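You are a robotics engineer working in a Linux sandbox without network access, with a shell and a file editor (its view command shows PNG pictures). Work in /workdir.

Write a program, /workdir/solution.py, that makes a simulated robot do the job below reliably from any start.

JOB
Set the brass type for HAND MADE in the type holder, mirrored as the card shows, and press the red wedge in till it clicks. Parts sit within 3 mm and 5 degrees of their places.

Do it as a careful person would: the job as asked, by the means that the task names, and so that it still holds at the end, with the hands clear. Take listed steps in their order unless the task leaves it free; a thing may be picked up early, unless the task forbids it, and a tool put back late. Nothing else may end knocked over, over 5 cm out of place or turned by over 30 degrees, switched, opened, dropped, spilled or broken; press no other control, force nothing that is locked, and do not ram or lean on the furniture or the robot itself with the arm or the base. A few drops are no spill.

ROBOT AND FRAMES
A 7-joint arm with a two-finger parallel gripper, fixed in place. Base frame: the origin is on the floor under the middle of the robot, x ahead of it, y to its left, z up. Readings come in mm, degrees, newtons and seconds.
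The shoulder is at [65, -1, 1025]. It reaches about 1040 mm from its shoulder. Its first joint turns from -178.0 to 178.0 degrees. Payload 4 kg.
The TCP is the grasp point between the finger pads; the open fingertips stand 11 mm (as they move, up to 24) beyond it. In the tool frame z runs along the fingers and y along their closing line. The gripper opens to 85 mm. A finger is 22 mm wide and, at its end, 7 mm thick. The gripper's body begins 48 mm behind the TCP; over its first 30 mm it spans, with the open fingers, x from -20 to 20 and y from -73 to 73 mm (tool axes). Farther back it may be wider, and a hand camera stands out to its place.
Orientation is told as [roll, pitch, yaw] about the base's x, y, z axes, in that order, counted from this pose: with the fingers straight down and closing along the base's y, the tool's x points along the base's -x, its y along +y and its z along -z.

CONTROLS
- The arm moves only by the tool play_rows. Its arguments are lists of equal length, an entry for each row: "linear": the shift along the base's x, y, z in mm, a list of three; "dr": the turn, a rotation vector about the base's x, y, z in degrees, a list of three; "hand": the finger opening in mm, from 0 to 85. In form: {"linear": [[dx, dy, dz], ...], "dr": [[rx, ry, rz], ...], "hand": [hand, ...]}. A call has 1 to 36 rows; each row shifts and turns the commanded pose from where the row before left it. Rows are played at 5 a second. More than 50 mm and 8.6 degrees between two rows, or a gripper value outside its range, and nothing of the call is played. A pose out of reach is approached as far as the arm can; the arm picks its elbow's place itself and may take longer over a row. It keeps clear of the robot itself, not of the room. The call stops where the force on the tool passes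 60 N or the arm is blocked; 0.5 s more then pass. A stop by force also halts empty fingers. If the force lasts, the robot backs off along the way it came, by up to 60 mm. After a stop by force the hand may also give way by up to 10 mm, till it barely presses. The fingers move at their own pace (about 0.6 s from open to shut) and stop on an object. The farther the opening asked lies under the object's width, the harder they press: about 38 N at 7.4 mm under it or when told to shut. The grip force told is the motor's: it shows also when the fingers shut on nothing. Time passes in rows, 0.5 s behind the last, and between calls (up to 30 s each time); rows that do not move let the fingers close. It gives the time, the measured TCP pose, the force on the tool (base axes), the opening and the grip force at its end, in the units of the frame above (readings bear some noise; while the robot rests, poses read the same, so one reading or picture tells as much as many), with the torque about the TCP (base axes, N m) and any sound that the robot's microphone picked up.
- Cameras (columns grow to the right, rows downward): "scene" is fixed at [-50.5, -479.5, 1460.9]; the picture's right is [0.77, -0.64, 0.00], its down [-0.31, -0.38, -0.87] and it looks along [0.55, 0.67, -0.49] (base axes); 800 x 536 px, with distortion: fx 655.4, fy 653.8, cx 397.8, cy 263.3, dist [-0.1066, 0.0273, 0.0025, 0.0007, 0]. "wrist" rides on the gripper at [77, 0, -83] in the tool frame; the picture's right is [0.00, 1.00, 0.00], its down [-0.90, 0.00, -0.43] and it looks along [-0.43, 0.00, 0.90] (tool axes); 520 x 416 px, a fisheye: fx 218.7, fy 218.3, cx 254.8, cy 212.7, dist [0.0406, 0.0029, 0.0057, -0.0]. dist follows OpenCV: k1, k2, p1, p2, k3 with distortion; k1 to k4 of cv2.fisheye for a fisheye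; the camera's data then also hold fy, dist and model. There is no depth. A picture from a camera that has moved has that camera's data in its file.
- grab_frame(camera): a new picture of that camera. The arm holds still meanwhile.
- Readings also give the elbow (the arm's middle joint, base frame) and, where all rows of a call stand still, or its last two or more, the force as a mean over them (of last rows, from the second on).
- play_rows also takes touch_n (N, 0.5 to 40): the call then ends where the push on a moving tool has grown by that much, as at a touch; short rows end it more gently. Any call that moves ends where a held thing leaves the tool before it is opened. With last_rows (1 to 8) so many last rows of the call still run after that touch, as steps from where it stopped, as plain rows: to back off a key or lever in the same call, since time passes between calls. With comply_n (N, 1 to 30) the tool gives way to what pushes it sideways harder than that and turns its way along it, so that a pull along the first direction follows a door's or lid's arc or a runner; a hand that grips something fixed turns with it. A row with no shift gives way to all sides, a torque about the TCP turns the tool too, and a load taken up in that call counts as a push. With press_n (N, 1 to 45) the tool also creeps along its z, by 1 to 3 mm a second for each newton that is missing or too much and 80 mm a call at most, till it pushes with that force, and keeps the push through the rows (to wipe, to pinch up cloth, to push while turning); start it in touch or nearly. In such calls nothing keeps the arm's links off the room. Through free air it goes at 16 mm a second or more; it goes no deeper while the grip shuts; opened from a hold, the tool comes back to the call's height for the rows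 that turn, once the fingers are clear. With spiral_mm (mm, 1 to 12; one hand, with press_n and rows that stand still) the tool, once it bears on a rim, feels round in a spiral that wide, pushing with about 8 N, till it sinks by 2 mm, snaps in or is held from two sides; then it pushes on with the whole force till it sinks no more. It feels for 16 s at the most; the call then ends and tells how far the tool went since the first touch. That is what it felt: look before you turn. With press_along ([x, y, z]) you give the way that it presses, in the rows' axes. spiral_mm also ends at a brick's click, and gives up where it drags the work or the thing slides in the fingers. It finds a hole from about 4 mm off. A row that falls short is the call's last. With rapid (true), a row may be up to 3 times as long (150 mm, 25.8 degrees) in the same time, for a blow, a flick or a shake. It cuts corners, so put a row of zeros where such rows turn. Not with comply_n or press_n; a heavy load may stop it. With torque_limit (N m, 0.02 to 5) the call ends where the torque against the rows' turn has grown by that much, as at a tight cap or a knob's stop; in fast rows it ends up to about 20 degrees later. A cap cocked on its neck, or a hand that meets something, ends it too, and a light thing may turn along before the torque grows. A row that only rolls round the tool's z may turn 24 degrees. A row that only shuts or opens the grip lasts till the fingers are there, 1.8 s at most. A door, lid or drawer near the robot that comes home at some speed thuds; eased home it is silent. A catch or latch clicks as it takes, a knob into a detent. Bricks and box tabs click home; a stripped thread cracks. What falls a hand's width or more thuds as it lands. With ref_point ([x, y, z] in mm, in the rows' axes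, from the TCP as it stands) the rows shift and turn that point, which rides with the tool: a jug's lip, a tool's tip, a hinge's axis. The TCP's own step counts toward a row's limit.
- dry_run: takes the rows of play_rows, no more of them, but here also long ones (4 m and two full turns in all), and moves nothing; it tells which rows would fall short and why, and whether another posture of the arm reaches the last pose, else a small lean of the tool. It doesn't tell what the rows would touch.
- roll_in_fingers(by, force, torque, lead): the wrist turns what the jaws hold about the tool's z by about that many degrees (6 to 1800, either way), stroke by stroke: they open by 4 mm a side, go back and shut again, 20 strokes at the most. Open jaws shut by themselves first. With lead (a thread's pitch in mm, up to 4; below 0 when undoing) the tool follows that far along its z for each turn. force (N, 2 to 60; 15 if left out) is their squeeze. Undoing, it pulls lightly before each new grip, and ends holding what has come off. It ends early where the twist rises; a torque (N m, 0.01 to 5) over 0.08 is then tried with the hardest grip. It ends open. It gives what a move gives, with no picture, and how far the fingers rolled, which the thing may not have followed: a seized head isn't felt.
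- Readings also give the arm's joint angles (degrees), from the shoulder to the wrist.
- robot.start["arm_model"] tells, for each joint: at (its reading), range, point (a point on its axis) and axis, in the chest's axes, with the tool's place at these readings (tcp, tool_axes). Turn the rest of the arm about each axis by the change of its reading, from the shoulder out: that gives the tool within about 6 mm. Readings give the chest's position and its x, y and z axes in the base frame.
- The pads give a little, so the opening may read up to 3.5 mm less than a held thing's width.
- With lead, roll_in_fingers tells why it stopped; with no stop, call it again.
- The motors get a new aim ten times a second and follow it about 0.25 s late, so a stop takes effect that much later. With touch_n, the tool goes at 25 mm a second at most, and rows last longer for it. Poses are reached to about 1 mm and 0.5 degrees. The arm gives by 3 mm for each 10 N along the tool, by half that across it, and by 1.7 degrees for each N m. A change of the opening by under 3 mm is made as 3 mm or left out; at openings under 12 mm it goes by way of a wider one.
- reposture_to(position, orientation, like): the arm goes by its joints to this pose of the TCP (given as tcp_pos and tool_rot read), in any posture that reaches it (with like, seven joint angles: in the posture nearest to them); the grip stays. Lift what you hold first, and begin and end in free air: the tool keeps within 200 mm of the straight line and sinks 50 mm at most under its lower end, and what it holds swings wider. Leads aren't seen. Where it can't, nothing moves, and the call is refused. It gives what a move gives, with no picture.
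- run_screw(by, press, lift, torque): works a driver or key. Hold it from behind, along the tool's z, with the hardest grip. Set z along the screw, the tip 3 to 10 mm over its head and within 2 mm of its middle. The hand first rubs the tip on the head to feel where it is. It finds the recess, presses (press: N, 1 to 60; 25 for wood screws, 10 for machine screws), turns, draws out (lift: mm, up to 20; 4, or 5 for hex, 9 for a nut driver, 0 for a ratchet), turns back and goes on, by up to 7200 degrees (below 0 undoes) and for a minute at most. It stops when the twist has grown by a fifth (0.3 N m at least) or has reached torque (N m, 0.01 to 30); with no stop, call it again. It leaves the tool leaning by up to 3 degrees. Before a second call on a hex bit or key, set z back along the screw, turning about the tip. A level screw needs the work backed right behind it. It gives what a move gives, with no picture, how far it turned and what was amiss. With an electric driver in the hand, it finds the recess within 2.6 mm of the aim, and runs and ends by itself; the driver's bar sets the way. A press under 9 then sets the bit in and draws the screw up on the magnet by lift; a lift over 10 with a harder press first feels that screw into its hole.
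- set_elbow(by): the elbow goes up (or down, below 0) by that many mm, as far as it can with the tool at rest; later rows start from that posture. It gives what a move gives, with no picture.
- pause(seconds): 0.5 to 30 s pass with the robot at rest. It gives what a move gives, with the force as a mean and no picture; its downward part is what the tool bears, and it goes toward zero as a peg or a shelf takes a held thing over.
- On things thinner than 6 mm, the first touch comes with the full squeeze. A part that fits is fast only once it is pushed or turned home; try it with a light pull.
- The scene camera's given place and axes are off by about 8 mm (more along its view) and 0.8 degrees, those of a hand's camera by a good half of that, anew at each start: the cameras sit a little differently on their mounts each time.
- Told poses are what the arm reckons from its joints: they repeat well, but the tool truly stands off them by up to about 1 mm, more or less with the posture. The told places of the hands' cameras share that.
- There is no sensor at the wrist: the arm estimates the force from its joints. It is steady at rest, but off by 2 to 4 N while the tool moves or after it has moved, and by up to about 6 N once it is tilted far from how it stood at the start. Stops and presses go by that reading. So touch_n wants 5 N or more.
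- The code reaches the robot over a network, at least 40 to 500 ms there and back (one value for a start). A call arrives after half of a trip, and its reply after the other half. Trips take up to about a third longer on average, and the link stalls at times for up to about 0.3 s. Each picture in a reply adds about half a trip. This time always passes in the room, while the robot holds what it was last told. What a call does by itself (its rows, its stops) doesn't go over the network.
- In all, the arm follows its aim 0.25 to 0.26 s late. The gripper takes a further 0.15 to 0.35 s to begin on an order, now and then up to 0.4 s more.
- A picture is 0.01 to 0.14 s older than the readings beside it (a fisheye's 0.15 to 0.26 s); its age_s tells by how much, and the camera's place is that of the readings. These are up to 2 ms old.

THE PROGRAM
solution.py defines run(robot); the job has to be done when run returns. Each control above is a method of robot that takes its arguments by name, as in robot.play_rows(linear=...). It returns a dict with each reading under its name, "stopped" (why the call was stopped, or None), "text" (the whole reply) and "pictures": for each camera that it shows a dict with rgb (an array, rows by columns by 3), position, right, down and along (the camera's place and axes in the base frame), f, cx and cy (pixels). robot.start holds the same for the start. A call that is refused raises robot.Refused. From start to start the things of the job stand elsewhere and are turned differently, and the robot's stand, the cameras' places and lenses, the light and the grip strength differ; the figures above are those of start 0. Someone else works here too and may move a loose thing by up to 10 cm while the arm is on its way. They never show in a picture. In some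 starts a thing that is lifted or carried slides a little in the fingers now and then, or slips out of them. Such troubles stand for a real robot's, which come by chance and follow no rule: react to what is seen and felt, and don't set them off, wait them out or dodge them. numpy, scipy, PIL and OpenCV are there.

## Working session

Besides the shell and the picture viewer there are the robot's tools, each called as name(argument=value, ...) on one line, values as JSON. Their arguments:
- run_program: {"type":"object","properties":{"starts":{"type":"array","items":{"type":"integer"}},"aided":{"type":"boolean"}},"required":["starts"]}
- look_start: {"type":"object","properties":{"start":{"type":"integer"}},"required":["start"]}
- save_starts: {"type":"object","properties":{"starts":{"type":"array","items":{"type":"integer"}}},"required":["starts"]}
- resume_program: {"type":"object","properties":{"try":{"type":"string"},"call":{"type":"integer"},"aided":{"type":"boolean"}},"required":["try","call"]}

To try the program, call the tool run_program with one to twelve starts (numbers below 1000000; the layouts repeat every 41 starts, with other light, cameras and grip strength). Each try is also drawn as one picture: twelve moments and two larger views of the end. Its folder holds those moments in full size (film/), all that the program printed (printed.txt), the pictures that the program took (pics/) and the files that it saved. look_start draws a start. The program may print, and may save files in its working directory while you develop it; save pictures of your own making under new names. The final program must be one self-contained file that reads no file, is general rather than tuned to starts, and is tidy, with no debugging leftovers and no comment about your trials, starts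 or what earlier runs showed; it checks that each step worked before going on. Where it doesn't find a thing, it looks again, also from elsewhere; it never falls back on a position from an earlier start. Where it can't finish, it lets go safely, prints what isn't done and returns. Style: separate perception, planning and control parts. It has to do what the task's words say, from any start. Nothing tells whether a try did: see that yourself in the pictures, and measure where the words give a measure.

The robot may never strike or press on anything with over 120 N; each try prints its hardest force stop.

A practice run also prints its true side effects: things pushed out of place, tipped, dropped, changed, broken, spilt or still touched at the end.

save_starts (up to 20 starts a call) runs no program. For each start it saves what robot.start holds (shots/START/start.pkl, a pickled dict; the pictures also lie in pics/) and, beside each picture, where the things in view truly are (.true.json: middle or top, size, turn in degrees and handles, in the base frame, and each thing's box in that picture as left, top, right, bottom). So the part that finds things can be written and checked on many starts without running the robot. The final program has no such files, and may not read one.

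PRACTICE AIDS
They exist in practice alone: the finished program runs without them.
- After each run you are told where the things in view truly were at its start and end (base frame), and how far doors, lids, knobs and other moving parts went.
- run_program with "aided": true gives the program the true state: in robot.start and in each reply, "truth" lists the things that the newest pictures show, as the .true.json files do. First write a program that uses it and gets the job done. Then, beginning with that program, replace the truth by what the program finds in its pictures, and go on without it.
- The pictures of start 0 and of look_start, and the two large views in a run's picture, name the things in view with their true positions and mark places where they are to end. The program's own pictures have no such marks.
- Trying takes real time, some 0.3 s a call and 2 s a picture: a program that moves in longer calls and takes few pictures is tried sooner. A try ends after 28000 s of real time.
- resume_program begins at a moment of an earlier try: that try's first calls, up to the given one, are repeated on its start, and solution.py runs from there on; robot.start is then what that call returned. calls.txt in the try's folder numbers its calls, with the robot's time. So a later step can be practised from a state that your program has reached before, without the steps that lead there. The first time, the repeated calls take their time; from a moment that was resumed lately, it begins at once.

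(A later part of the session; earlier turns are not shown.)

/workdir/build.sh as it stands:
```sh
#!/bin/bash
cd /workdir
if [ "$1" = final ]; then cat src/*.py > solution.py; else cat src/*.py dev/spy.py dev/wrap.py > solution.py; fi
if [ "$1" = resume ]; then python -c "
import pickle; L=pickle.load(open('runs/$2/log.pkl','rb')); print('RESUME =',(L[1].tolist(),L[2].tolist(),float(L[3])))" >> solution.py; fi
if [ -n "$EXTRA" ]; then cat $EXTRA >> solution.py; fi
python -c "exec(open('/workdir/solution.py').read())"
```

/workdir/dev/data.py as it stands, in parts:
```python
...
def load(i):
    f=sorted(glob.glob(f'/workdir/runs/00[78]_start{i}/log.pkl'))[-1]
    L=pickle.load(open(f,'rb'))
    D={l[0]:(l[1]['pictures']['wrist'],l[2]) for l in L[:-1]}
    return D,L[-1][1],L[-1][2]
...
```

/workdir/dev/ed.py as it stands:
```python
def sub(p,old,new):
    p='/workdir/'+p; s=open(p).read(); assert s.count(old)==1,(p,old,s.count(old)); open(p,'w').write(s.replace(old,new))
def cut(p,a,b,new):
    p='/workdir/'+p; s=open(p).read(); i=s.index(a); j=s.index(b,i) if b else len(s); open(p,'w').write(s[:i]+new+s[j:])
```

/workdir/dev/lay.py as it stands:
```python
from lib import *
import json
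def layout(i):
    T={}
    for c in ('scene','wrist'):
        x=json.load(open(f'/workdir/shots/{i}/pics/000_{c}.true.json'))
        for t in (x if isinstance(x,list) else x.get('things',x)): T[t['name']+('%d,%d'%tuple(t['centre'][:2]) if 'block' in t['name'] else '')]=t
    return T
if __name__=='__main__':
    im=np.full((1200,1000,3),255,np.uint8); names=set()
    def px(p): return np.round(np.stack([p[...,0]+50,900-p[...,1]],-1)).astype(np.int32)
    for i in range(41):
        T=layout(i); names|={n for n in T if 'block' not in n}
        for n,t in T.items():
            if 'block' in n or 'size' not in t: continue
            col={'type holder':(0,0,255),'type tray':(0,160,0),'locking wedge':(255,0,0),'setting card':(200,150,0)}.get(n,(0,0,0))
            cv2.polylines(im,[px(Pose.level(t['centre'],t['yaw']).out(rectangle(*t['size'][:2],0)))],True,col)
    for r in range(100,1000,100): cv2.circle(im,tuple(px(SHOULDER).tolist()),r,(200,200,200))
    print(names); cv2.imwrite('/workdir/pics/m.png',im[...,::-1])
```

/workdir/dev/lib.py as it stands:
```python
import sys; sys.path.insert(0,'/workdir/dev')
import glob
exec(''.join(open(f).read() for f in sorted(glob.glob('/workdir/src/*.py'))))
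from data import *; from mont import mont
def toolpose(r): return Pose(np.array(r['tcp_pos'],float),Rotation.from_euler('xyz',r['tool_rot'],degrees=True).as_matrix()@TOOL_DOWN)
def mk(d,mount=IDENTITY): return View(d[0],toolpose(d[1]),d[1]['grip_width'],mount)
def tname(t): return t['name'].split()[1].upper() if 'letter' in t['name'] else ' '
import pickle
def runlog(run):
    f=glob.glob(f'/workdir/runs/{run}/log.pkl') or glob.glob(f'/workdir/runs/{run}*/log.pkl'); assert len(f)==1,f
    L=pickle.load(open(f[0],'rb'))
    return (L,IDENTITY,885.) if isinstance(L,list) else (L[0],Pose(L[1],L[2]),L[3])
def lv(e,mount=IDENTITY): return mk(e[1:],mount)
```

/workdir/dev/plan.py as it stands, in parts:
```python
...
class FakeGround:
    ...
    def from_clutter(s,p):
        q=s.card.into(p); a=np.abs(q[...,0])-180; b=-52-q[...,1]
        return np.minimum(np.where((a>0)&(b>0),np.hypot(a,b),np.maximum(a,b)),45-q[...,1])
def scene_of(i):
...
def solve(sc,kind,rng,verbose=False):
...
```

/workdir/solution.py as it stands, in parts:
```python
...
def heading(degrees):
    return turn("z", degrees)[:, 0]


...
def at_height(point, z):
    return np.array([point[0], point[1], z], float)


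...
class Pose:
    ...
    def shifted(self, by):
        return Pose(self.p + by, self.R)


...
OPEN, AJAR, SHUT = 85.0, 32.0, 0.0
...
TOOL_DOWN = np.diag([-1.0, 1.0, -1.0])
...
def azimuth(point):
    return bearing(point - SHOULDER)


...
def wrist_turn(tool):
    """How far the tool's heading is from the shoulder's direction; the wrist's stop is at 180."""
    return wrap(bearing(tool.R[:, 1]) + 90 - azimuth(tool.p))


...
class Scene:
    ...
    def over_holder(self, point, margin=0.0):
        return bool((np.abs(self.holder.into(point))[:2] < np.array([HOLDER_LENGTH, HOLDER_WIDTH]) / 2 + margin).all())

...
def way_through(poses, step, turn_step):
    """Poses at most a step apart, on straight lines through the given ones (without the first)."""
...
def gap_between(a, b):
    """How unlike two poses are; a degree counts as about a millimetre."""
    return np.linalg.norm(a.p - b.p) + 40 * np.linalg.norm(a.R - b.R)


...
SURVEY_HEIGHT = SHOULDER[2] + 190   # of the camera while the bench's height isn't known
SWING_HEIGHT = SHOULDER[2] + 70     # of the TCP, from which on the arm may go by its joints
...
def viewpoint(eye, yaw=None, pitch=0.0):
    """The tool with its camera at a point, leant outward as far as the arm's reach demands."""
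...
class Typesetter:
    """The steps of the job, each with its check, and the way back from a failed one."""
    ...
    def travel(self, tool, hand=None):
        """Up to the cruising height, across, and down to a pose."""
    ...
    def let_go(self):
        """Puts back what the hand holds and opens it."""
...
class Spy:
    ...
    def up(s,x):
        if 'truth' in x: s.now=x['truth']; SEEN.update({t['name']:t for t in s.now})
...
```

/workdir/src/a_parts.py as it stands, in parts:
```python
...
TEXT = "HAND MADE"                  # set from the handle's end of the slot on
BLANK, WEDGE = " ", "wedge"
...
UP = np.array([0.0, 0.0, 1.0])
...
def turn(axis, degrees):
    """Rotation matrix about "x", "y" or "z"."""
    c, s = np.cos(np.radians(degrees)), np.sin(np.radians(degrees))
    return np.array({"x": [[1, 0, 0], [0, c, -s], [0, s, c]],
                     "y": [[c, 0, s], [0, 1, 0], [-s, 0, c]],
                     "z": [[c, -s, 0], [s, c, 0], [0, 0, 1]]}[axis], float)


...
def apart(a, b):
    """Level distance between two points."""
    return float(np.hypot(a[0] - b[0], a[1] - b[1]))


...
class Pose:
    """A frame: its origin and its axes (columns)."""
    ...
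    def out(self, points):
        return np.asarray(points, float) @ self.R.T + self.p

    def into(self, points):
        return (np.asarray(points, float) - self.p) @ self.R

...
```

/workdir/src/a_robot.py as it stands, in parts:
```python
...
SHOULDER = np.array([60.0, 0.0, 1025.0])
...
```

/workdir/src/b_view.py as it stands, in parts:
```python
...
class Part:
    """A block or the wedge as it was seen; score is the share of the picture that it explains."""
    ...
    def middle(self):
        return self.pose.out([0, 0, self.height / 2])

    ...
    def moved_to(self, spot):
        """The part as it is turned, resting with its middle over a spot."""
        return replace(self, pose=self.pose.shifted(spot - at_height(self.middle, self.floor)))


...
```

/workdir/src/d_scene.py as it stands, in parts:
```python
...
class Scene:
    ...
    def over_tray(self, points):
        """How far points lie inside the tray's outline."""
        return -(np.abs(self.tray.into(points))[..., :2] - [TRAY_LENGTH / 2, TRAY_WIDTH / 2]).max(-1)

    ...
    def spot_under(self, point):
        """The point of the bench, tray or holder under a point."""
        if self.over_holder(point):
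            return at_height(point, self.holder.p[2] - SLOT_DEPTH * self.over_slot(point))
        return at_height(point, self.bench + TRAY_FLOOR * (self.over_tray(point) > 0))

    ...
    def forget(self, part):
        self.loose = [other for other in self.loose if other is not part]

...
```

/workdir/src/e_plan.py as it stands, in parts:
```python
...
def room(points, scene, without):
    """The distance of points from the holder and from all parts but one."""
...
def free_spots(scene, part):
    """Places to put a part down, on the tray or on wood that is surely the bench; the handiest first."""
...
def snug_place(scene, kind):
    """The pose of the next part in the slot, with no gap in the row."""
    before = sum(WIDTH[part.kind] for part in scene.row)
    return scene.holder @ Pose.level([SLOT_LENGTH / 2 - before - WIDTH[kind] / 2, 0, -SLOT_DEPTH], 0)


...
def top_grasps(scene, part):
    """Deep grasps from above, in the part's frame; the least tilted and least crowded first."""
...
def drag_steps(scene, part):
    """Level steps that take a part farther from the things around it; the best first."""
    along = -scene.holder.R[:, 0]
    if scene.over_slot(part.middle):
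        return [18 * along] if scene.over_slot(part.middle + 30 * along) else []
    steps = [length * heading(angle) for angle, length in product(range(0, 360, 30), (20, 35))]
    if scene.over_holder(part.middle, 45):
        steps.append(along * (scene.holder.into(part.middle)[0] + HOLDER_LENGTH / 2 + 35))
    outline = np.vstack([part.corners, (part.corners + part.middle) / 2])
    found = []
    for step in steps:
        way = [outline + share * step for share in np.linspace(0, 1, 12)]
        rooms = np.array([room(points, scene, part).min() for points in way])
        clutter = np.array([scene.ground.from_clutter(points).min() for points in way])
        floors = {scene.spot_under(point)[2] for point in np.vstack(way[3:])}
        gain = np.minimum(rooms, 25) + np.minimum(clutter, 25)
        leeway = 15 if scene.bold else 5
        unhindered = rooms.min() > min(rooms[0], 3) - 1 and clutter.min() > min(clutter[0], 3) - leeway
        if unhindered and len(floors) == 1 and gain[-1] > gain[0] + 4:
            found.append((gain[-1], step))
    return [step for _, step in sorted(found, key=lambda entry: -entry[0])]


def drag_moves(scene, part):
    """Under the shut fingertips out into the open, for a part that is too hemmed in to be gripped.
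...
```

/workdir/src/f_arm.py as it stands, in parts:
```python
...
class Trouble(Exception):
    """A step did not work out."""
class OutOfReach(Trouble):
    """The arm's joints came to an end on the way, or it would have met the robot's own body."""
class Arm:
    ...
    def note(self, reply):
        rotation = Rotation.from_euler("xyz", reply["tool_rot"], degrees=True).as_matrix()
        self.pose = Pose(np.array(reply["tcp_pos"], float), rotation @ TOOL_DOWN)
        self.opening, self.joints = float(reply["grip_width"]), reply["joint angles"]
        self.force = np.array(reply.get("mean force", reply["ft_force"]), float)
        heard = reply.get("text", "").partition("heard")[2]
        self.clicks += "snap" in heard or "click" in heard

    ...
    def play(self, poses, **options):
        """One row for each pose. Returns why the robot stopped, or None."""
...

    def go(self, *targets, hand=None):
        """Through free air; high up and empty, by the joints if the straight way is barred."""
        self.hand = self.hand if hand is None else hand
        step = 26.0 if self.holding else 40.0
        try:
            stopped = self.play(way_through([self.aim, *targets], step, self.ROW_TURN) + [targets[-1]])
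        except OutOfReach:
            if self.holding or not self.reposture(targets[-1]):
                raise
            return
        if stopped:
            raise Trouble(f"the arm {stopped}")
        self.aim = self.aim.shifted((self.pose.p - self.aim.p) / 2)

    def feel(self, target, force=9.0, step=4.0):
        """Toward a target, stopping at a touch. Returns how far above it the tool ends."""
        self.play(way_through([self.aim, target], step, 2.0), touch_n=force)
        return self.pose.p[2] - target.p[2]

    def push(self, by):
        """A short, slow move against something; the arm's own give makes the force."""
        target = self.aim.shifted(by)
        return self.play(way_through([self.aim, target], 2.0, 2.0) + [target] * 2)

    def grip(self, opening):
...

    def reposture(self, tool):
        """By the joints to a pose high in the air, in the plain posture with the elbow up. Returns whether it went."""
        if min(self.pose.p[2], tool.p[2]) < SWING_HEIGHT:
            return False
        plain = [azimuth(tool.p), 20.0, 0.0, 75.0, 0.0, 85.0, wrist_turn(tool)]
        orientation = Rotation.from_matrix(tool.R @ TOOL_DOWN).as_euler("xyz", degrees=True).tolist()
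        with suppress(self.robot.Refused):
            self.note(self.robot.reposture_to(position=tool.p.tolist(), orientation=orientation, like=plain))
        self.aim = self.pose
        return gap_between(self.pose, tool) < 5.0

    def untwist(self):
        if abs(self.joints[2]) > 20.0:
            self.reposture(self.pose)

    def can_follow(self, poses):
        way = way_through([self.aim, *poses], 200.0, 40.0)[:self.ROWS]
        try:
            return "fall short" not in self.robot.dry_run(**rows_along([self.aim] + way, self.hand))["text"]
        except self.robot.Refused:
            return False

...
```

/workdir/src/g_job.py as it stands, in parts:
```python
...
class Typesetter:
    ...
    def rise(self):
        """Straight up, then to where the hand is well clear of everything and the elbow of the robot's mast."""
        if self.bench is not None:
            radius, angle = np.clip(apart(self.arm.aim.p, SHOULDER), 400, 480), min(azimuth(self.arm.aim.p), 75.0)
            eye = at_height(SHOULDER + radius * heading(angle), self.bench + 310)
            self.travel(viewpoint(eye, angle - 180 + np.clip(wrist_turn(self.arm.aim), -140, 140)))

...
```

resume_program(try="052_start606", call=323, aided=true)

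```text
start 606: the program ran to its end; ended at 805 s after 96 calls; force stops 0; side effects: none; picture: runs/056_start606/film.png
truly, at the start (base frame, mm): type holder middle [416.0, 414.0, 903.0], turned -40.0 degrees; letter h type block middle [216.0, 625.0, 902.0], turned -39.0 degrees; letter a type block middle [98.0, 656.0, 902.0], turned 142.0 degrees; letter n type block middle [213.0, 702.0, 902.0], turned -46.0 degrees; letter d type block middle [218.0, 547.0, 902.0], turned -40.0 degrees; blank type block middle [136.0, 697.0, 900.0], turned -37.0 degrees; letter m type block middle [293.0, 630.0, 902.0], turned -45.0 degrees; letter a type block middle [176.0, 661.0, 902.0], turned -38.0 degrees; letter d type block middle [173.0, 739.0, 902.0], turned 135.0 degrees; letter e type block middle [178.0, 583.0, 902.0], turned 46.0 degrees; locking wedge middle [286.0, 408.0, 893.0], turned 126.0 degrees; letter l type block middle [256.0, 588.0, 902.0], turned 140.0 degrees; letter t type block middle [138.0, 619.0, 902.0], turned -45.0 degrees; type tray middle [196.0, 643.0, 889.0], turned -42.0 degrees; letter k type block middle [253.0, 666.0, 902.0], turned -38.0 degrees; setting card middle [528.0, 500.0, 945.0], turned -45.0 degrees
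truly, at the end (base frame, mm): type holder middle [416.0, 414.0, 903.0], turned -40.0 degrees; letter h type block middle [427.0, 405.0, 923.0], turned -40.0 degrees; letter a type block middle [416.0, 415.0, 923.0], turned -40.0 degrees; letter n type block middle [404.0, 424.0, 923.0], turned -40.0 degrees; letter d type block middle [392.0, 434.0, 923.0], turned -40.0 degrees; blank type block middle [382.0, 442.0, 921.0], turned 140.0 degrees; letter m type block middle [371.0, 452.0, 923.0], turned -40.0 degrees; letter a type block middle [358.0, 463.0, 923.0], turned -40.0 degrees; letter d type block middle [346.0, 473.0, 923.0], turned -40.0 degrees; letter e type block middle [335.0, 482.0, 923.0], turned -40.0 degrees; locking wedge middle [323.0, 492.0, 927.0], turned 140.0 degrees; letter l type block middle [256.0, 589.0, 902.0], turned 140.0 degrees; letter t type block middle [138.0, 620.0, 902.0], turned -45.0 degrees; type tray middle [196.0, 643.0, 889.0], turned -42.0 degrees; setting card middle [528.0, 500.0, 945.0], turned -45.0 degrees; letter k type block middle [253.0, 666.0, 902.0], turned -38.0 degrees
truly, parts that move: burnisher switch turns from 0 (shut) to 50 (open) degrees: -0 at the start, -0 to -0 on the way, -0 at the end; hot stamping press ram slides from 0 (shut) to 65 (open) mm: -0 at the start, -0 to -0 on the way, -0 at the end; gauge foot slides from 0 (shut) to 16 (open) mm: -0 at the start, -0 to -0 on the way, -0 at the end; gauge lift key slides from 0 (shut) to 16 (open) mm: -0 at the start, -0 to -0 on the way, -0 at the end
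[c95] The type is set and the wedge has clicked in.
```

```bash
cd /workdir && grep '^#' runs/056_start606/trace.txt | grep -v fit_holder | cut -c1-190; cat > dev/near2.py <<'E'
"""Other hemmed-in places: tray rim, spare letters, handle, card, on the holder."""
from plan import *
from multiprocessing import Pool
FACES=[turn("y", 90), turn("y", -90), turn("x", 90), turn("x", -90), turn("x", 180),np.eye(3)]
PLACES=['rim_in','rim_out','letter','handle','card','top','end']
def case(seed):
    rng=np.random.default_rng(seed); sc=scene_of(seed%41); K=list(TEXT)+[WEDGE]; n=9 if rng.random()<0.4 else rng.integers(9)
    for k in K[:n]:
        p=min((p for p in sc.loose if p.kind==k),key=lambda p:apart(p.middle,SHOULDER)); sc.forget(p); sc.row.append(Part(k,snug_place(sc,k)))
    kind=K[n]; sc.loose=[o for o in sc.loose if o.kind!=kind]; place=PLACES[seed%7]
    for _ in range(3000):
        R=turn('z',rng.uniform(0,360))@FACES[rng.choice([0,1,2,3,5] if kind==WEDGE else range(6))]
        if place in('rim_in','rim_out','letter'): p=sc.tray.out([rng.uniform(-150,150),rng.uniform(-125,125),0])
        else: p=sc.holder.out([rng.uniform(-130,200),rng.uniform(-130,130),0])
        if place=='top': p=sc.holder.out([rng.uniform(-85,85),rng.choice([-1,1])*rng.uniform(14,22),0])
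        q=Part(kind,Pose(p,R)).moved_to(sc.spot_under(p)); pts=np.vstack([q.corners,(q.corners+q.middle)/2,q.middle[None],(q.corners+np.roll(q.corners,1,0))/2,(q.corners+np.roll(q.corners,4,0))/2])
        t=sc.over_tray(q.corners); g=room(pts+0.3*UP,sc,None).min(); c=sc.ground.from_clutter(q.corners).min(); x=sc.holder.into(p)[0]
        if g<=0.1 or c<0 or (t.min()<5 and t.max()>0): continue
        if {'rim_in':5<t.min()<9,'rim_out':-4<t.max()<0,'letter':t.min()>5 and g<4,'handle':g<5 and x>100,'card':c<12 and x<60,'top':True,'end':g<5 and x<-100}[place]:
            sc.loose.append(q); return sc,q,n,place,g,c
def one(seed):
    c=case(seed)
    if c is None: return None
    sc,q,n,place,g,card=c; t=time.time()
    r=solve(sc,q.kind,np.random.default_rng(0),len(sys.argv)>3)
    return seed,r,f'{seed}: r={r} {place} {q.name} n={n} at={sc.holder.into(q.middle).round()} rad={apart(q.middle,SHOULDER):.0f} gap={g:.1f} z={sc.holder.R.T@q.pose.R[:,2].round(1)} card={card:.0f}',time.time()-t
if __name__=='__main__':
    np.set_printoptions(precision=1,suppress=True)
    with Pool() as P: R=[r for r in P.map(one,range(int(sys.argv[1]),int(sys.argv[2])),1) if r]
    bad=[r for r in R if r[1] is None or r[1]>7]
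    for r in bad[:25]: print(r[2])
    print(len(bad),'of',len(R),'moves',np.bincount([min(r[1] or 0,8) for r in R]),'time',np.percentile([r[3] for r in R],[50,90,100]))
E
cd dev && time timeout 570 python near2.py 0 280
```

```text
# part_in_slot ('H', (array([ 0.3, -0. ,  0. ]), 0.97))
# part_in_slot ('A', (array([ 0.3, -0. ,  0. ]), 0.94))
# part_in_slot ('N', (array([ 0.3, -0. ,  0. ]), 0.92))
# part_in_slot ('D', (array([-0.5,  0. ,  0. ]), 0.94))
# part_in_slot (' ', (array([0., 0., 0.]), 1.0))
# part_in_slot ('M', (array([0.2, 0. , 0. ]), 0.96))
# part_in_slot ('A', (array([0.2, 0. , 0. ]), 0.93))
# part_in_slot ('D', (array([-0.5,  0. ,  0. ]), 0.95))
# part_in_slot ('E', (array([0.2, 0. , 0. ]), 0.92))
# inspect (array([356., 429., 936.]), 'wedge', "'wedge' [332.1 434.5 893. ] z[ 0.8 -0.5  0. ] yaw147.9 fl885.0 s0.87")
# take_stock (9, "'T' [137.4 619.  901.5] z[0. 0. 1.] yaw-45.4 fl890.0 s0.93; 'K' [252.4 665.1 901.5] z[0. 0. 1.] yaw-38.3 fl890.0 s0.92; 'L' [254.6 587.8 901.5] z[0. 0. 1.] yaw139.7 fl890.0
# feel 7.7
# drag ("'wedge' [332.1 434.5 893. ] z[ 0.8 -0.5  0. ] yaw147.9 fl885.0 s0.87", array([-30., -18.,   0.]))
# inspect (array([302., 417., 893.]), 'wedge', "'wedge' [303.9 417.6 893. ] z[ 0.8 -0.5  0. ] yaw147.1 fl885.0 s0.92")
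# feel -0.6
# pick ("'wedge' [303.6 417.4 893. ] z[ 0.8 -0.5  0. ] yaw147.7 fl885.0 s0.90", 'd', array([-0.3, -0.2,  0. ]), array([220., 555., 898.]), 'pitch', 0, 'w', 17.2)
# feel 10.4
# inspect (array([228., 542., 898.]), 'wedge', "'wedge' [228.7 542.6 898. ] z[ 0.5 -0.9  0. ] yaw118.4 fl890.0 s0.92")
# feel -0.3
# pick ("'wedge' [228.5 542.6 898. ] z[ 0.4 -0.9  0. ] yaw116.5 fl890.0 s0.93", 'd', array([-0.2, -0. ,  0. ]), array([228., 542., 890.]), 'pitch', 50, 'w', 16.8)
# feel 10.1
# inspect (array([228., 542., 906.]), 'wedge', "'wedge' [227.8 540.7 905.5] z[0. 0. 1.] yaw33.7 fl890.0 s0.90")
# feel 0.0
# pick ("'wedge' [227.4 541.2 905.5] z[-0. -0.  1.] yaw-62.2 fl890.0 s0.91", 'd', array([-0.4,  0.5,  0. ]), 'slot', 'pitch', 0, 'w', 16.8)
# feel 0.0
# part_in_slot ('wedge', (array([-0.5, -0. ,  0. ]), 1.0))
# feel 9.1
# part_in_slot ('H', (array([ 0.3, -0. ,  0. ]), 0.96))
# part_in_slot ('A', (array([ 0.3, -0. ,  0. ]), 0.94))
# part_in_slot ('N', (array([ 0.3, -0. ,  0. ]), 0.94))
# part_in_slot ('D', (array([ 0.3, -0. ,  0. ]), 0.92))
# part_in_slot (' ', (array([0., 0., 0.]), 1.0))
# part_in_slot ('M', (array([-0.5, -0. ,  0. ]), 0.96))
# part_in_slot ('A', (array([ 0.3, -0. ,  0. ]), 0.92))
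# part_in_slot ('D', (array([-0.5, -0. ,  0. ]), 0.95))
# part_in_slot ('E', (array([ 0.3, -0. ,  0. ]), 0.93))
# part_in_slot ('wedge', (array([-0.7,  0. ,  0. ]), 1.0))
# PRINT The type is set and the wedge has clicked in.
53: r=None card wedge n=9 at=[-22.  58. -28.] rad=520 gap=17.3 z=[0.8 0.6 0. ] card=8
116: r=None card wedge n=9 at=[ 58.  70. -28.] rad=676 gap=32.2 z=[-1.  -0.3  0. ] card=3
143: r=None handle letter A n=6 at=[145.  33. -28.] rad=501 gap=3.6 z=[ 0.7 -0.8  0. ] card=4
155: r=None rim_out wedge n=9 at=[-362.  149.  -20.] rad=806 gap=118.8 z=[0. 0. 1.] card=89
162: r=None rim_out wedge n=9 at=[-240.  268.  -28.] rad=730 gap=60.2 z=[-0.9  0.5  0. ] card=30
164: r=None handle wedge n=9 at=[180.  32. -28.] rad=441 gap=3.0 z=[0.9 0.3 0. ] card=2
169: r=None rim_out blank n=4 at=[-455. -122.  -30.] rad=769 gap=38.7 z=[-1.  -0.1  0. ] card=78
179: r=None card letter A n=1 at=[ 35. -45. -28.] rad=529 gap=7.6 z=[0.1 1.  0. ] card=1
185: r=None handle wedge n=9 at=[119.  26. -28.] rad=507 gap=0.3 z=[1.  0.2 0. ] card=24
187: r=None top wedge n=9 at=[13. 19.  8.] rad=612 gap=0.3 z=[1. 0. 0.] card=55
209: r=None end wedge n=9 at=[-102.  -25.  -28.] rad=511 gap=2.5 z=[-0.7  0.7  0. ] card=92
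228: r=None card letter M n=5 at=[-36.  60. -27.] rad=649 gap=20.6 z=[0.8 0.6 0. ] card=5
248: r=None handle letter E n=8 at=[150.  30. -30.] rad=563 gap=2.2 z=[-0.2 -1.   0. ] card=12
255: r=99 handle letter E n=8 at=[164.  27. -24.] rad=666 gap=1.6 z=[ 0.  0. -1.] card=42
263: r=None card wedge n=9 at=[  4.  54. -28.] rad=525 gap=20.3 z=[-1. -0.  0.] card=1
264: r=None top wedge n=9 at=[-62. -19.   8.] rad=395 gap=0.3 z=[ 0.4 -0.9  0. ] card=101
16 of 278 moves [ 15  26  25 130  43  32   5   1   1] time [0.7 2.  4.5]
real	2m18.538s
user	4m30.042s
sys	0m0.353s
```

```bash
cd /workdir/dev && cat > t19.py <<'E'
from near2 import *
np.set_printoptions(precision=0,suppress=True)
for seed in (209,185,255,187,264,162):
    sc,q,n,place,g,card=case(seed); b=replace(sc,bold=True)
    print(seed,place,'tray',sc.over_tray(q.corners).max().round(),'grasps',len(top_grasps(b,q)),'spots',len(free_spots(b,q)),'steps',[sc.holder.R.T@s for s in drag_steps(b,q)][:4],'drags',len(list(drag_moves(b,q))))
sc,q,*_=case(255); solve(sc,q.kind,np.random.default_rng(0),True)
E
python t19.py
```

```text
209 end tray -11.0 grasps 0 spots 173 steps [array([  9., -34.,   0.]), array([  5., -19.,   0.])] drags 0
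185 handle tray -260.0 grasps 0 spots 198 steps [] drags 0
255 handle tray -350.0 grasps 0 spots 227 steps [array([-5., 19.,  0.]), array([ 6., 19.,  0.]), array([-24.,  25.,   0.]), array([25., 24.,  0.])] drags 2
187 top tray -200.0 grasps 0 spots 213 steps [] drags 0
264 top tray -122.0 grasps 2 spots 200 steps [] drags 0
162 rim_out tray -3.0 grasps 0 spots 191 steps [] drags 0
   E [684. 231. 896.] DRAG [667. 261. 908.] pitch 0 wt -65 -68
   E [667. 261. 896.] DRAG [667. 281. 908.] pitch 0 wt -143 -145
   E [667. 280. 896.] DRAG [490. 451. 908.] pitch 0 wt -130 -151
   E [492. 452. 896.] -> [386. 507. 913.] pitch 0 wt 147 -22
   E [385. 507. 902.] -> [392. 498. 896.] pitch 50 wt 70 -111
   E [384. 507. 896.] -> [389. 508. 896.] pitch 10 wt -114 68
   E [394. 498. 896.] -> [395. 498. 890.] pitch 50 wt 69 -134
```

```bash
cd /workdir && PYTHONPATH=dev python - <<'E'
from ed import sub
sub('src/e_plan.py','''        if unhindered and len(floors) == 1 and gain[-1] > gain[0] + 4:
''','''        off_ledge = scene.bold and scene.over_holder(part.middle)
        if unhindered and (len(floors) == 1 or off_ledge) and gain[-1] > gain[0] + 4:
''')
E
./build.sh final; awk 'length>120' solution.py; md5sum solution.py; cd dev; python near2.py 187 188 v | tail -7; python near2.py 264 265 v | tail -7; timeout 400 python plan.py plain | awk '{ $1=""; print }' | sort | uniq -c
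```

```text
c46c1a00abc26496e6808faec14300d1  solution.py
   wedge [589. 307. 929.] DRAG [497. 434. 929.] pitch 0 wt 149 136
   wedge [506. 422. 929.] -> [393. 466. 890.] pitch 50 wt 85 110
   wedge [393. 465. 906.] -> None pitch -6 wt 113 -92
0 of 1 moves [0 0 0 1] time [1.1 1.1 1.1]
   wedge [330. 287. 930.] DRAG [274. 335. 930.] pitch 0 wt 133 123
   wedge [272. 320. 930.] -> [223. 409. 898.] pitch 10 wt 26 -68
   wedge [208. 408. 898.] -> [208. 408. 890.] pitch 50 wt -69 110
   wedge [209. 409. 906.] -> None pitch 0 wt 21 102
0 of 1 moves [0 0 0 0 1] time [4.6 4.6 4.6]
      1  [0. 0.01 0.43]
      5  [1, 1, 1, 1, 1, 1, 1, 1, 1, 2]
     28  [1, 1, 1, 1, 1, 1, 1, 1, 1, 3]
      4  [1, 1, 1, 1, 1, 1, 1, 2, 1, 3]
      1  [1, 1, 1, 1, 1, 2, 1, 1, 1, 2]
      1  [1, 1, 1, 1, 1, 2, 1, 1, 1, 3]
      1  [1, 1, 2, 1, 1, 1, 1, 2, 1, 3]
      1  [1, 1, 2, 1, 1, 2, 1, 2, 1, 2]
```

save_starts(starts=[700,701,702,703,704,705,706,707,708,709,710,711,712,713,714,715,716,717,718,719])

```text
shots/700: start.pkl, pics/000_scene.true.json, pics/000_wrist.true.json
shots/701: start.pkl, pics/000_scene.true.json, pics/000_wrist.true.json
shots/702: start.pkl, pics/000_scene.true.json, pics/000_wrist.true.json
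shots/703: start.pkl, pics/000_scene.true.json, pics/000_wrist.true.json
shots/704: start.pkl, pics/000_scene.true.json, pics/000_wrist.true.json
shots/705: start.pkl, pics/000_scene.true.json, pics/000_wrist.true.json
shots/706: start.pkl, pics/000_scene.true.json, pics/000_wrist.true.json
shots/707: start.pkl, pics/000_scene.true.json, pics/000_wrist.true.json
shots/708: start.pkl, pics/000_scene.true.json, pics/000_wrist.true.json
shots/709: start.pkl, pics/000_scene.true.json, pics/000_wrist.true.json
shots/710: start.pkl, pics/000_scene.true.json, pics/000_wrist.true.json
shots/711: start.pkl, pics/000_scene.true.json, pics/000_wrist.true.json
shots/712: start.pkl, pics/000_scene.true.json, pics/000_wrist.true.json
shots/713: start.pkl, pics/000_scene.true.json, pics/000_wrist.true.json
shots/714: start.pkl, pics/000_scene.true.json, pics/000_wrist.true.json
shots/715: start.pkl, pics/000_scene.true.json, pics/000_wrist.true.json
shots/716: start.pkl, pics/000_scene.true.json, pics/000_wrist.true.json
shots/717: start.pkl, pics/000_scene.true.json, pics/000_wrist.true.json
shots/718: start.pkl, pics/000_scene.true.json, pics/000_wrist.true.json
shots/719: start.pkl, pics/000_scene.true.json, pics/000_wrist.true.json
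```

```bash
cd /workdir && python - <<'E'
import pickle
for n in range(700,720):
    s=pickle.load(open(f'shots/{n}/start.pkl','rb'))
    print(n,[round(v) for v in s['tcp_pos']],round(s['joint angles'][2]),end=' | ')
E
```

```text
700 [368, 78, 1145] 73 | 701 [225, 301, 1113] -1 | 702 [134, 352, 1196] 0 | 703 [299, 228, 1206] 0 | 704 [368, 82, 1168] 73 | 705 [20, 376, 1113] 0 | 706 [101, 362, 1188] 10 | 707 [77, 368, 1148] 2 | 708 [-35, 374, 1114] -24 | 709 [347, 144, 1143] -11 | 710 [-29, 375, 1113] -18 | 711 [279, 252, 1214] 1 | 712 [136, 351, 1114] 0 | 713 [29, 375, 1138] 0 | 714 [372, 57, 1208] 73 | 715 [-27, 375, 1114] -16 | 716 [364, 94, 1192] 75 | 717 [31, 375, 1187] 1 | 718 [350, 137, 1169] -16 | 719 [-4, 376, 1162] 0 | 
```

run_program(starts=[595,710,715], aided=false)

```text
start 595: the program ran to its end; ended at 431 s after 235 calls; force stops 0; side effects: none; picture: runs/058_start595/film.png
truly, at the start (base frame, mm): type holder middle [391.0, 351.0, 903.0], turned -48.0 degrees; letter h type block middle [157.0, 566.0, 902.0], turned -23.0 degrees; letter a type block middle [36.0, 563.0, 902.0], turned 158.0 degrees; letter n type block middle [133.0, 640.0, 902.0], turned -30.0 degrees; letter d type block middle [182.0, 493.0, 902.0], turned -24.0 degrees; blank type block middle [60.0, 613.0, 900.0], turned -21.0 degrees; letter m type block middle [230.0, 594.0, 902.0], turned -29.0 degrees; letter a type block middle [109.0, 590.0, 902.0], turned -22.0 degrees; letter d type block middle [84.0, 664.0, 902.0], turned 151.0 degrees; letter e type block middle [133.0, 516.0, 902.0], turned 62.0 degrees; locking wedge middle [275.0, 345.0, 893.0], turned -107.0 degrees; letter t type block middle [85.0, 539.0, 902.0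], turned -29.0 degrees; type tray middle [133.0, 578.0, 889.0], turned -26.0 degrees; letter l type block middle [206.0, 543.0, 902.0], turned 156.0 degrees; letter k type block middle [182.0, 617.0, 902.0], turned -22.0 degrees
truly, at the end (base frame, mm): type holder middle [391.0, 351.0, 903.0], turned -48.0 degrees; letter h type block middle [401.0, 340.0, 923.0], turned -48.0 degrees; letter a type block middle [391.0, 351.0, 923.0], turned -48.0 degrees; letter n type block middle [380.0, 363.0, 923.0], turned -48.0 degrees; letter d type block middle [370.0, 374.0, 923.0], turned -49.0 degrees; blank type block middle [362.0, 384.0, 921.0], turned -49.0 degrees; letter m type block middle [352.0, 395.0, 923.0], turned -49.0 degrees; letter a type block middle [341.0, 407.0, 923.0], turned -49.0 degrees; letter d type block middle [331.0, 419.0, 923.0], turned -49.0 degrees; letter e type block middle [321.0, 430.0, 923.0], turned -48.0 degrees; locking wedge middle [311.0, 442.0, 927.0], turned 132.0 degrees; letter l type block middle [206.0, 543.0, 902.0], turned 156.0 degrees; letter t type block middle [85.0, 539.0, 902.0], turned -29.0 degrees; setting card middle [487.0, 407.0, 945.0], turned -44.0 degrees; type tray middle [133.0, 578.0, 889.0], turned -26.0 degrees; letter k type block middle [182.0, 617.0, 902.0], turned -22.0 degrees
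truly, parts that move: burnisher switch turns from 0 (shut) to 50 (open) degrees: -0 at the start, -0 to -0 on the way, -0 at the end; burnishing wheel turns from 0 (shut) to 360 (open) degrees: 0 at the start, 0 to 0 on the way, 0 at the end; gauge lift key slides from 0 (shut) to 16 (open) mm: -0 at the start, -0 to -0 on the way, -0 at the end; gauge foot slides from 0 (shut) to 16 (open) mm: -0 at the start, -0 to -0 on the way, -0 at the end
Setback: a pose was out of reach.
The type is set and the wedge has clicked in.

start 710: the program ran to its end; ended at 532 s after 264 calls; force stops 0; side effects: none; picture: runs/058_start710/film.png
truly, at the start (base frame, mm): type holder middle [530.0, 261.0, 903.0], turned -52.0 degrees; letter h type block middle [291.0, 504.0, 902.0], turned -30.0 degrees; letter a type block middle [170.0, 516.0, 902.0], turned 151.0 degrees; letter n type block middle [276.0, 580.0, 902.0], turned -37.0 degrees; letter d type block middle [306.0, 427.0, 902.0], turned -31.0 degrees; blank type block middle [201.0, 563.0, 900.0], turned -28.0 degrees; letter m type block middle [367.0, 521.0, 902.0], turned -36.0 degrees; letter a type block middle [246.0, 533.0, 902.0], turned -29.0 degrees; letter d type block middle [231.0, 610.0, 902.0], turned 144.0 degrees; letter e type block middle [260.0, 457.0, 902.0], turned 55.0 degrees; locking wedge middle [363.0, 308.0, 893.0], turned 123.0 degrees; letter t type block middle [215.0, 486.0, 902.0], turned -36.0 degrees; type tray middle [268.0, 518.0, 889.0], turned -33.0 degrees; letter l type block middle [336.0, 474.0, 902.0], turned 149.0 degrees; letter k type block middle [322.0, 551.0, 902.0], turned -29.0 degrees
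truly, at the end (base frame, mm): type holder middle [530.0, 261.0, 903.0], turned -52.0 degrees; letter h type block middle [539.0, 250.0, 923.0], turned -52.0 degrees; letter a type block middle [529.0, 262.0, 923.0], turned -52.0 degrees; letter n type block middle [520.0, 274.0, 923.0], turned -52.0 degrees; letter d type block middle [511.0, 286.0, 923.0], turned -52.0 degrees; blank type block middle [503.0, 297.0, 921.0], turned -52.0 degrees; letter m type block middle [494.0, 308.0, 923.0], turned -52.0 degrees; letter a type block middle [483.0, 322.0, 923.0], turned -52.0 degrees; letter d type block middle [474.0, 334.0, 923.0], turned -52.0 degrees; letter e type block middle [465.0, 345.0, 923.0], turned -52.0 degrees; locking wedge middle [455.0, 358.0, 927.0], turned -52.0 degrees; letter l type block middle [336.0, 474.0, 902.0], turned 149.0 degrees; setting card middle [599.0, 359.0, 945.0], turned -45.0 degrees; letter t type block middle [215.0, 486.0, 902.0], turned -36.0 degrees; type tray middle [268.0, 518.0, 889.0], turned -33.0 degrees; letter k type block middle [322.0, 551.0, 902.0], turned -29.0 degrees
truly, parts that move: gauge lift key slides from 0 (shut) to 16 (open) mm: -0 at the start, -0 to -0 on the way, -0 at the end; burnisher switch turns from 0 (shut) to 50 (open) degrees: -0 at the start, -0 to -0 on the way, -0 at the end; gauge foot slides from 0 (shut) to 16 (open) mm: -0 at the start, -0 to -0 on the way, -0 at the end; burnishing wheel turns from 0 (shut) to 360 (open) degrees: 0 at the start, 0 to 0 on the way, 0 at the end
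Setback: the letter D isn't where it was.
The type is set and the wedge has clicked in.

start 715: the program ran to its end; ended at 482 s after 245 calls; force stops 0; side effects: none; picture: runs/058_start715/film.png
truly, at the start (base frame, mm): type holder middle [440.0, 248.0, 903.0], turned -29.0 degrees; letter h type block middle [199.0, 499.0, 902.0], turned -36.0 degrees; letter a type block middle [80.0, 524.0, 902.0], turned 145.0 degrees; letter n type block middle [193.0, 576.0, 902.0], turned -43.0 degrees; letter d type block middle [206.0, 421.0, 902.0], turned -37.0 degrees; blank type block middle [116.0, 567.0, 900.0], turned -34.0 degrees; letter m type block middle [277.0, 508.0, 902.0], turned -42.0 degrees; letter a type block middle [158.0, 533.0, 902.0], turned -35.0 degrees; letter d type block middle [151.0, 611.0, 902.0], turned 138.0 degrees; letter e type block middle [164.0, 456.0, 902.0], turned 49.0 degrees; locking wedge middle [272.0, 353.0, 893.0], turned -22.0 degrees; letter t type block middle [122.0, 490.0, 902.0], turned -42.0 degrees; type tray middle [178.0, 516.0, 889.0], turned -39.0 degrees; letter l type block middle [241.0, 465.0, 902.0], turned 143.0 degrees; letter k type block middle [235.0, 542.0, 902.0], turned -35.0 degrees
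truly, at the end (base frame, mm): type holder middle [440.0, 248.0, 903.0], turned -29.0 degrees; letter h type block middle [453.0, 242.0, 923.0], turned -29.0 degrees; letter a type block middle [439.0, 249.0, 923.0], turned -29.0 degrees; letter n type block middle [425.0, 256.0, 923.0], turned -29.0 degrees; letter d type block middle [412.0, 264.0, 923.0], turned -29.0 degrees; blank type block middle [401.0, 270.0, 921.0], turned -29.0 degrees; letter m type block middle [388.0, 277.0, 923.0], turned -29.0 degrees; letter a type block middle [374.0, 286.0, 923.0], turned -29.0 degrees; letter d type block middle [360.0, 293.0, 923.0], turned -29.0 degrees; letter e type block middle [348.0, 300.0, 923.0], turned -29.0 degrees; locking wedge middle [334.0, 308.0, 927.0], turned -29.0 degrees; setting card middle [528.0, 358.0, 945.0], turned -45.0 degrees; letter l type block middle [241.0, 465.0, 902.0], turned 143.0 degrees; letter t type block middle [122.0, 490.0, 902.0], turned -42.0 degrees; letter k type block middle [235.0, 542.0, 902.0], turned -35.0 degrees; type tray middle [179.0, 516.0, 889.0], turned -39.0 degrees
truly, parts that move: gauge lift key slides from 0 (shut) to 16 (open) mm: -0 at the start, -0 to -0 on the way, -0 at the end; burnisher switch turns from 0 (shut) to 50 (open) degrees: -0 at the start, -0 to -0 on the way, -0 at the end; burnishing wheel turns from 0 (shut) to 360 (open) degrees: 0 at the start, 0 to 0 on the way, 0 at the end; gauge foot slides from 0 (shut) to 16 (open) mm: -0 at the start, -0 to -0 on the way, -0 at the end
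The type is set and the wedge has clicked in.
```

```bash
cd /workdir && cp solution.py solution_v16.py && mkdir -p src_bak7 && cp src/* src_bak7/ && for d in $(ls -d runs/* | tail -3); do echo $d $(head -3 $d/calls.txt | tr '\n' ';'); done
```

```text
runs/058_start595 1 1.1 s play_rows;2 2.5 s play_rows;3 3.6 s play_rows;
runs/058_start710 1 2.7 s play_rows;2 3.0 s grab_frame;3 5.7 s play_rows;
runs/058_start715 1 2.7 s play_rows;2 3.0 s grab_frame;3 5.4 s play_rows;
```

```bash
cd /workdir && head -8 runs/058_start595/calls.txt | tr '\n' ';'; cat src/*.py > solution.py && cat >> solution.py <<'E'


def run(robot):
    class P:
        Refused = robot.Refused
        start = robot.start
        def __getattr__(s, n):
            def f(**k):
                try:
                    r = getattr(robot, n)(**k)
                except robot.Refused as e:
                    print(n, "REFUSED", e, k.get("position"), k.get("like")); raise
                print(n, r.get("tcp_pos"), r.get("joint angles"), [l for l in r["text"].splitlines() if "reach" in l])
                return r
            return f
    job = Typesetter(P())
    for attempt in range(3):
        tool = viewpoint(at_height(SHOULDER + (530, 490, 570)[attempt] * heading(86 + 7 * (attempt % 2)), SURVEY_HEIGHT), 86 + 7 * (attempt % 2) - 90, 8)
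        try:
            job.travel(tool, OPEN); print("there"); break
        except Trouble as t:
            print("trouble", t); job.let_go()
E
```

```text
1 1.1 s play_rows;2 2.5 s play_rows;3 3.6 s play_rows;4 7.1 s reposture_to;5 7.3 s grab_frame;6 9.8 s play_rows;7 9.9 s grab_frame;8 12.3 s play_rows;
```

run_program(starts=[595], aided=true)

```text
start 595: the program ran to its end; ended at 7 s after 5 calls; force stops 0; side effects: none; picture: runs/059_start595/film.png
truly, at the start (base frame, mm): type holder middle [391.0, 351.0, 903.0], turned -48.0 degrees; letter h type block middle [157.0, 566.0, 902.0], turned -23.0 degrees; letter a type block middle [36.0, 563.0, 902.0], turned 158.0 degrees; letter n type block middle [133.0, 640.0, 902.0], turned -30.0 degrees; letter d type block middle [182.0, 493.0, 902.0], turned -24.0 degrees; blank type block middle [60.0, 613.0, 900.0], turned -21.0 degrees; letter m type block middle [230.0, 594.0, 902.0], turned -29.0 degrees; letter a type block middle [109.0, 590.0, 902.0], turned -22.0 degrees; letter d type block middle [84.0, 664.0, 902.0], turned 151.0 degrees; letter e type block middle [133.0, 516.0, 902.0], turned 62.0 degrees; locking wedge middle [275.0, 345.0, 893.0], turned -107.0 degrees; letter t type block middle [85.0, 539.0, 902.0], turned -29.0 degrees; type tray middle [133.0, 578.0, 889.0], turned -26.0 degrees; letter l type block middle [206.0, 543.0, 902.0], turned 156.0 degrees; letter k type block middle [182.0, 617.0, 902.0], turned -22.0 degrees
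truly, at the end (base frame, mm): type holder middle [391.0, 351.0, 903.0], turned -48.0 degrees; letter h type block middle [157.0, 566.0, 902.0], turned -23.0 degrees; letter a type block middle [36.0, 563.0, 902.0], turned 158.0 degrees; letter n type block middle [133.0, 640.0, 902.0], turned -30.0 degrees; letter d type block middle [182.0, 493.0, 902.0], turned -24.0 degrees; blank type block middle [60.0, 613.0, 900.0], turned -21.0 degrees; letter m type block middle [230.0, 594.0, 902.0], turned -29.0 degrees; letter a type block middle [109.0, 590.0, 902.0], turned -22.0 degrees; letter d type block middle [84.0, 664.0, 902.0], turned 151.0 degrees; letter e type block middle [133.0, 516.0, 902.0], turned 62.0 degrees; locking wedge middle [275.0, 345.0, 893.0], turned -107.0 degrees; letter t type block middle [85.0, 539.0, 902.0], turned -29.0 degrees; letter l type block middle [206.0, 543.0, 902.0], turned 156.0 degrees; type tray middle [133.0, 578.0, 889.0], turned -26.0 degrees; letter k type block middle [182.0, 617.0, 902.0], turned -22.0 degrees; wooden edge slicker middle [334.0, 694.0, 897.0], turned -43.0 degrees
play_rows [-15.7, 377.9, 1113.2] [92.3, 10.1, -10.9, 83.1, 2.0, 86.8, 76.8] ["out of reach, approached as far as the arm can: row 2 (row 2: the arm would meet the robot's body; short by 36.0 mm and 1.0 degrees)"]
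reposture_to REFUSED it found no way there; nothing moved [161.51260081832288, 524.1957534357017, 1122.0914215205246] [79.04010517677804, 20.0, 0.0, 75.0, 0.0, 85.0, 96.95989482322193]
trouble a pose was out of reach
play_rows [-15.8, 377.8, 1113.2] [92.3, 10.1, -10.9, 83.1, 2.0, 86.8, 76.8] []
play_rows [-15.8, 377.8, 1113.2] [92.3, 10.1, -10.9, 83.1, 2.0, 86.8, 76.8] ["out of reach, approached as far as the arm can: row 2 (row 2: the arm would meet the robot's body; short by 33.0 mm and 2.0 degrees)"]
reposture_to [99.2, 492.8, 1121.3] [81.0, 26.6, 0.8, 58.4, -8.0, 96.7, 101.7] []
there
```

```bash
cd /workdir && ./build.sh final && md5sum solution.py
```

```text
c46c1a00abc26496e6808faec14300d1  solution.py
```

```bash
cd /workdir && PYTHONPATH=dev python - <<'E'
from ed import sub, cut
cut('src/f_arm.py','    def go(self','    def feel(','''    def go(self, *targets, hand=None):
        """Through free air."""
        self.hand = self.hand if hand is None else hand
        step = 26.0 if self.holding else 40.0
        try:
            stopped = self.play(way_through([self.aim, *targets], step, self.ROW_TURN) + [targets[-1]])
        except OutOfReach:
            if self.holding or min(self.pose.p[2], targets[-1].p[2]) < SWING_HEIGHT:
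                raise
            stopped = self.go_round(targets[-1])
        if stopped:
            raise Trouble(f"the arm {stopped}")
        self.aim = self.aim.shifted((self.pose.p - self.aim.p) / 2)

    def go_round(self, tool):
        """To a high pose whose straight way is barred: by the joints, else by a dip. Returns as play does."""
        if self.reposture(tool):
            return None
        way = [self.aim.shifted(-60 * UP), tool]
        if not self.can_follow(way):
            raise OutOfReach("no way round the robot's own body was found")
        return self.play(way_through([self.aim, *way], 40.0, self.ROW_TURN) + [tool])

''')
cut('src/f_arm.py','    def reposture(self','    def can_follow(','''    def reposture(self, tool):
        """By the joints to a pose, in the plain posture with the elbow up. Returns whether it got there."""
        plain = [azimuth(tool.p), 20.0, 0.0, 75.0, 0.0, 85.0, wrist_turn(tool)]
        orientation = Rotation.from_matrix(tool.R @ TOOL_DOWN).as_euler("xyz", degrees=True).tolist()
        with suppress(self.robot.Refused):
            self.note(self.robot.reposture_to(position=tool.p.tolist(), orientation=orientation, like=plain))
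        self.aim = self.pose
        return gap_between(self.pose, tool) < 5.0

    def untwist(self):
        if abs(self.joints[2]) > 20.0 and self.pose.p[2] > SWING_HEIGHT:
            self.reposture(self.pose)

''')
sub('src/g_job.py','''"""Straight up, then to where the hand is well clear of everything and the elbow of the robot's mast."""''','''"""Straight up, then to where the hand is well clear of everything and the elbow has room."""''')
E
./build.sh final; awk 'length>120' solution.py; md5sum solution.py; cp solution.py solution_v17.py; mkdir -p src_bak8; cp src/* src_bak8/; python -c "
print([(s,s%41) for s in (595,743,754,765,776,787,798,809,820,831,842,853,864)])"
```

```text
dc48b3b230a6cbd38ae62d5331bb0cac  solution.py
[(595, 21), (743, 5), (754, 16), (765, 27), (776, 38), (787, 8), (798, 19), (809, 30), (820, 0), (831, 11), (842, 22), (853, 33), (864, 3)]
```

run_program(starts=[595], aided=false)

```text
start 595: the program ran to its end; ended at 814 s after 439 calls; force stops 0; side effects: none; picture: runs/060_start595/film.png
truly, at the start (base frame, mm): type holder middle [391.0, 351.0, 903.0], turned -48.0 degrees; letter h type block middle [157.0, 566.0, 902.0], turned -23.0 degrees; letter a type block middle [36.0, 563.0, 902.0], turned 158.0 degrees; letter n type block middle [133.0, 640.0, 902.0], turned -30.0 degrees; letter d type block middle [182.0, 493.0, 902.0], turned -24.0 degrees; blank type block middle [60.0, 613.0, 900.0], turned -21.0 degrees; letter m type block middle [230.0, 594.0, 902.0], turned -29.0 degrees; letter a type block middle [109.0, 590.0, 902.0], turned -22.0 degrees; letter d type block middle [84.0, 664.0, 902.0], turned 151.0 degrees; letter e type block middle [133.0, 516.0, 902.0],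 turned 62.0 degrees; locking wedge middle [275.0, 345.0, 893.0], turned -107.0 degrees; letter t type block middle [85.0, 539.0, 902.0], turned -29.0 degrees; type tray middle [133.0, 578.0, 889.0], turned -26.0 degrees; letter l type block middle [206.0, 543.0, 902.0], turned 156.0 degrees; letter k type block middle [182.0, 617.0, 902.0], turned -22.0 degrees
truly, at the end (base frame, mm): type holder middle [391.0, 351.0, 903.0], turned -48.0 degrees; letter h type block middle [401.0, 340.0, 923.0], turned -48.0 degrees; letter a type block middle [391.0, 351.0, 923.0], turned -48.0 degrees; letter n type block middle [380.0, 363.0, 923.0], turned -48.0 degrees; letter d type block middle [371.0, 374.0, 923.0], turned -48.0 degrees; blank type block middle [362.0, 384.0, 921.0], turned -48.0 degrees; letter m type block middle [352.0, 395.0, 923.0], turned -48.0 degrees; letter a type block middle [341.0, 408.0, 923.0], turned -48.0 degrees; letter d type block middle [331.0, 419.0, 923.0], turned -48.0 degrees; letter e type block middle [321.0, 430.0, 923.0], turned -48.0 degrees; locking wedge middle [311.0, 442.0, 927.0], turned 131.0 degrees; letter l type block middle [206.0, 542.0, 902.0], turned 157.0 degrees; letter t type block middle [84.0, 539.0, 902.0], turned -29.0 degrees; setting card middle [487.0, 407.0, 945.0], turned -44.0 degrees; type tray middle [133.0, 578.0, 889.0], turned -26.0 degrees; letter k type block middle [181.0, 617.0, 902.0], turned -22.0 degrees
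truly, parts that move: burnisher switch turns from 0 (shut) to 50 (open) degrees: -0 at the start, -0 to -0 on the way, -0 at the end; burnishing wheel turns from 0 (shut) to 360 (open) degrees: 0 at the start, 0 to 0 on the way, 0 at the end; gauge lift key slides from 0 (shut) to 16 (open) mm: -0 at the start, -0 to -0 on the way, -0 at the end; gauge foot slides from 0 (shut) to 16 (open) mm: -0 at the start, -0 to -0 on the way, -0 at the end; top drawer slides from 0 (shut) to 475 (open) mm: 0 at the start, 0 to 0 on the way, 0 at the end
Setback: the arm stopped in row 10: the held thing left the tool; the commanded pose is now the measured one.
Setback: the arm stopped in row 6: the held thing left the tool; the commanded pose is now the measured one.
Setback: the arm stopped in row 7: the held thing left the tool; the commanded pose is now the measured one.
The type is set and the wedge has clicked in.
```

```bash
cd /workdir && head -7 $(ls -d runs/* | tail -1)/calls.txt | tr '\n' ';'
```

```text
1 1.0 s play_rows;2 1.4 s dry_run;3 3.9 s play_rows;4 4.1 s grab_frame;5 6.5 s play_rows;6 6.7 s grab_frame;7 9.1 s play_rows;
```

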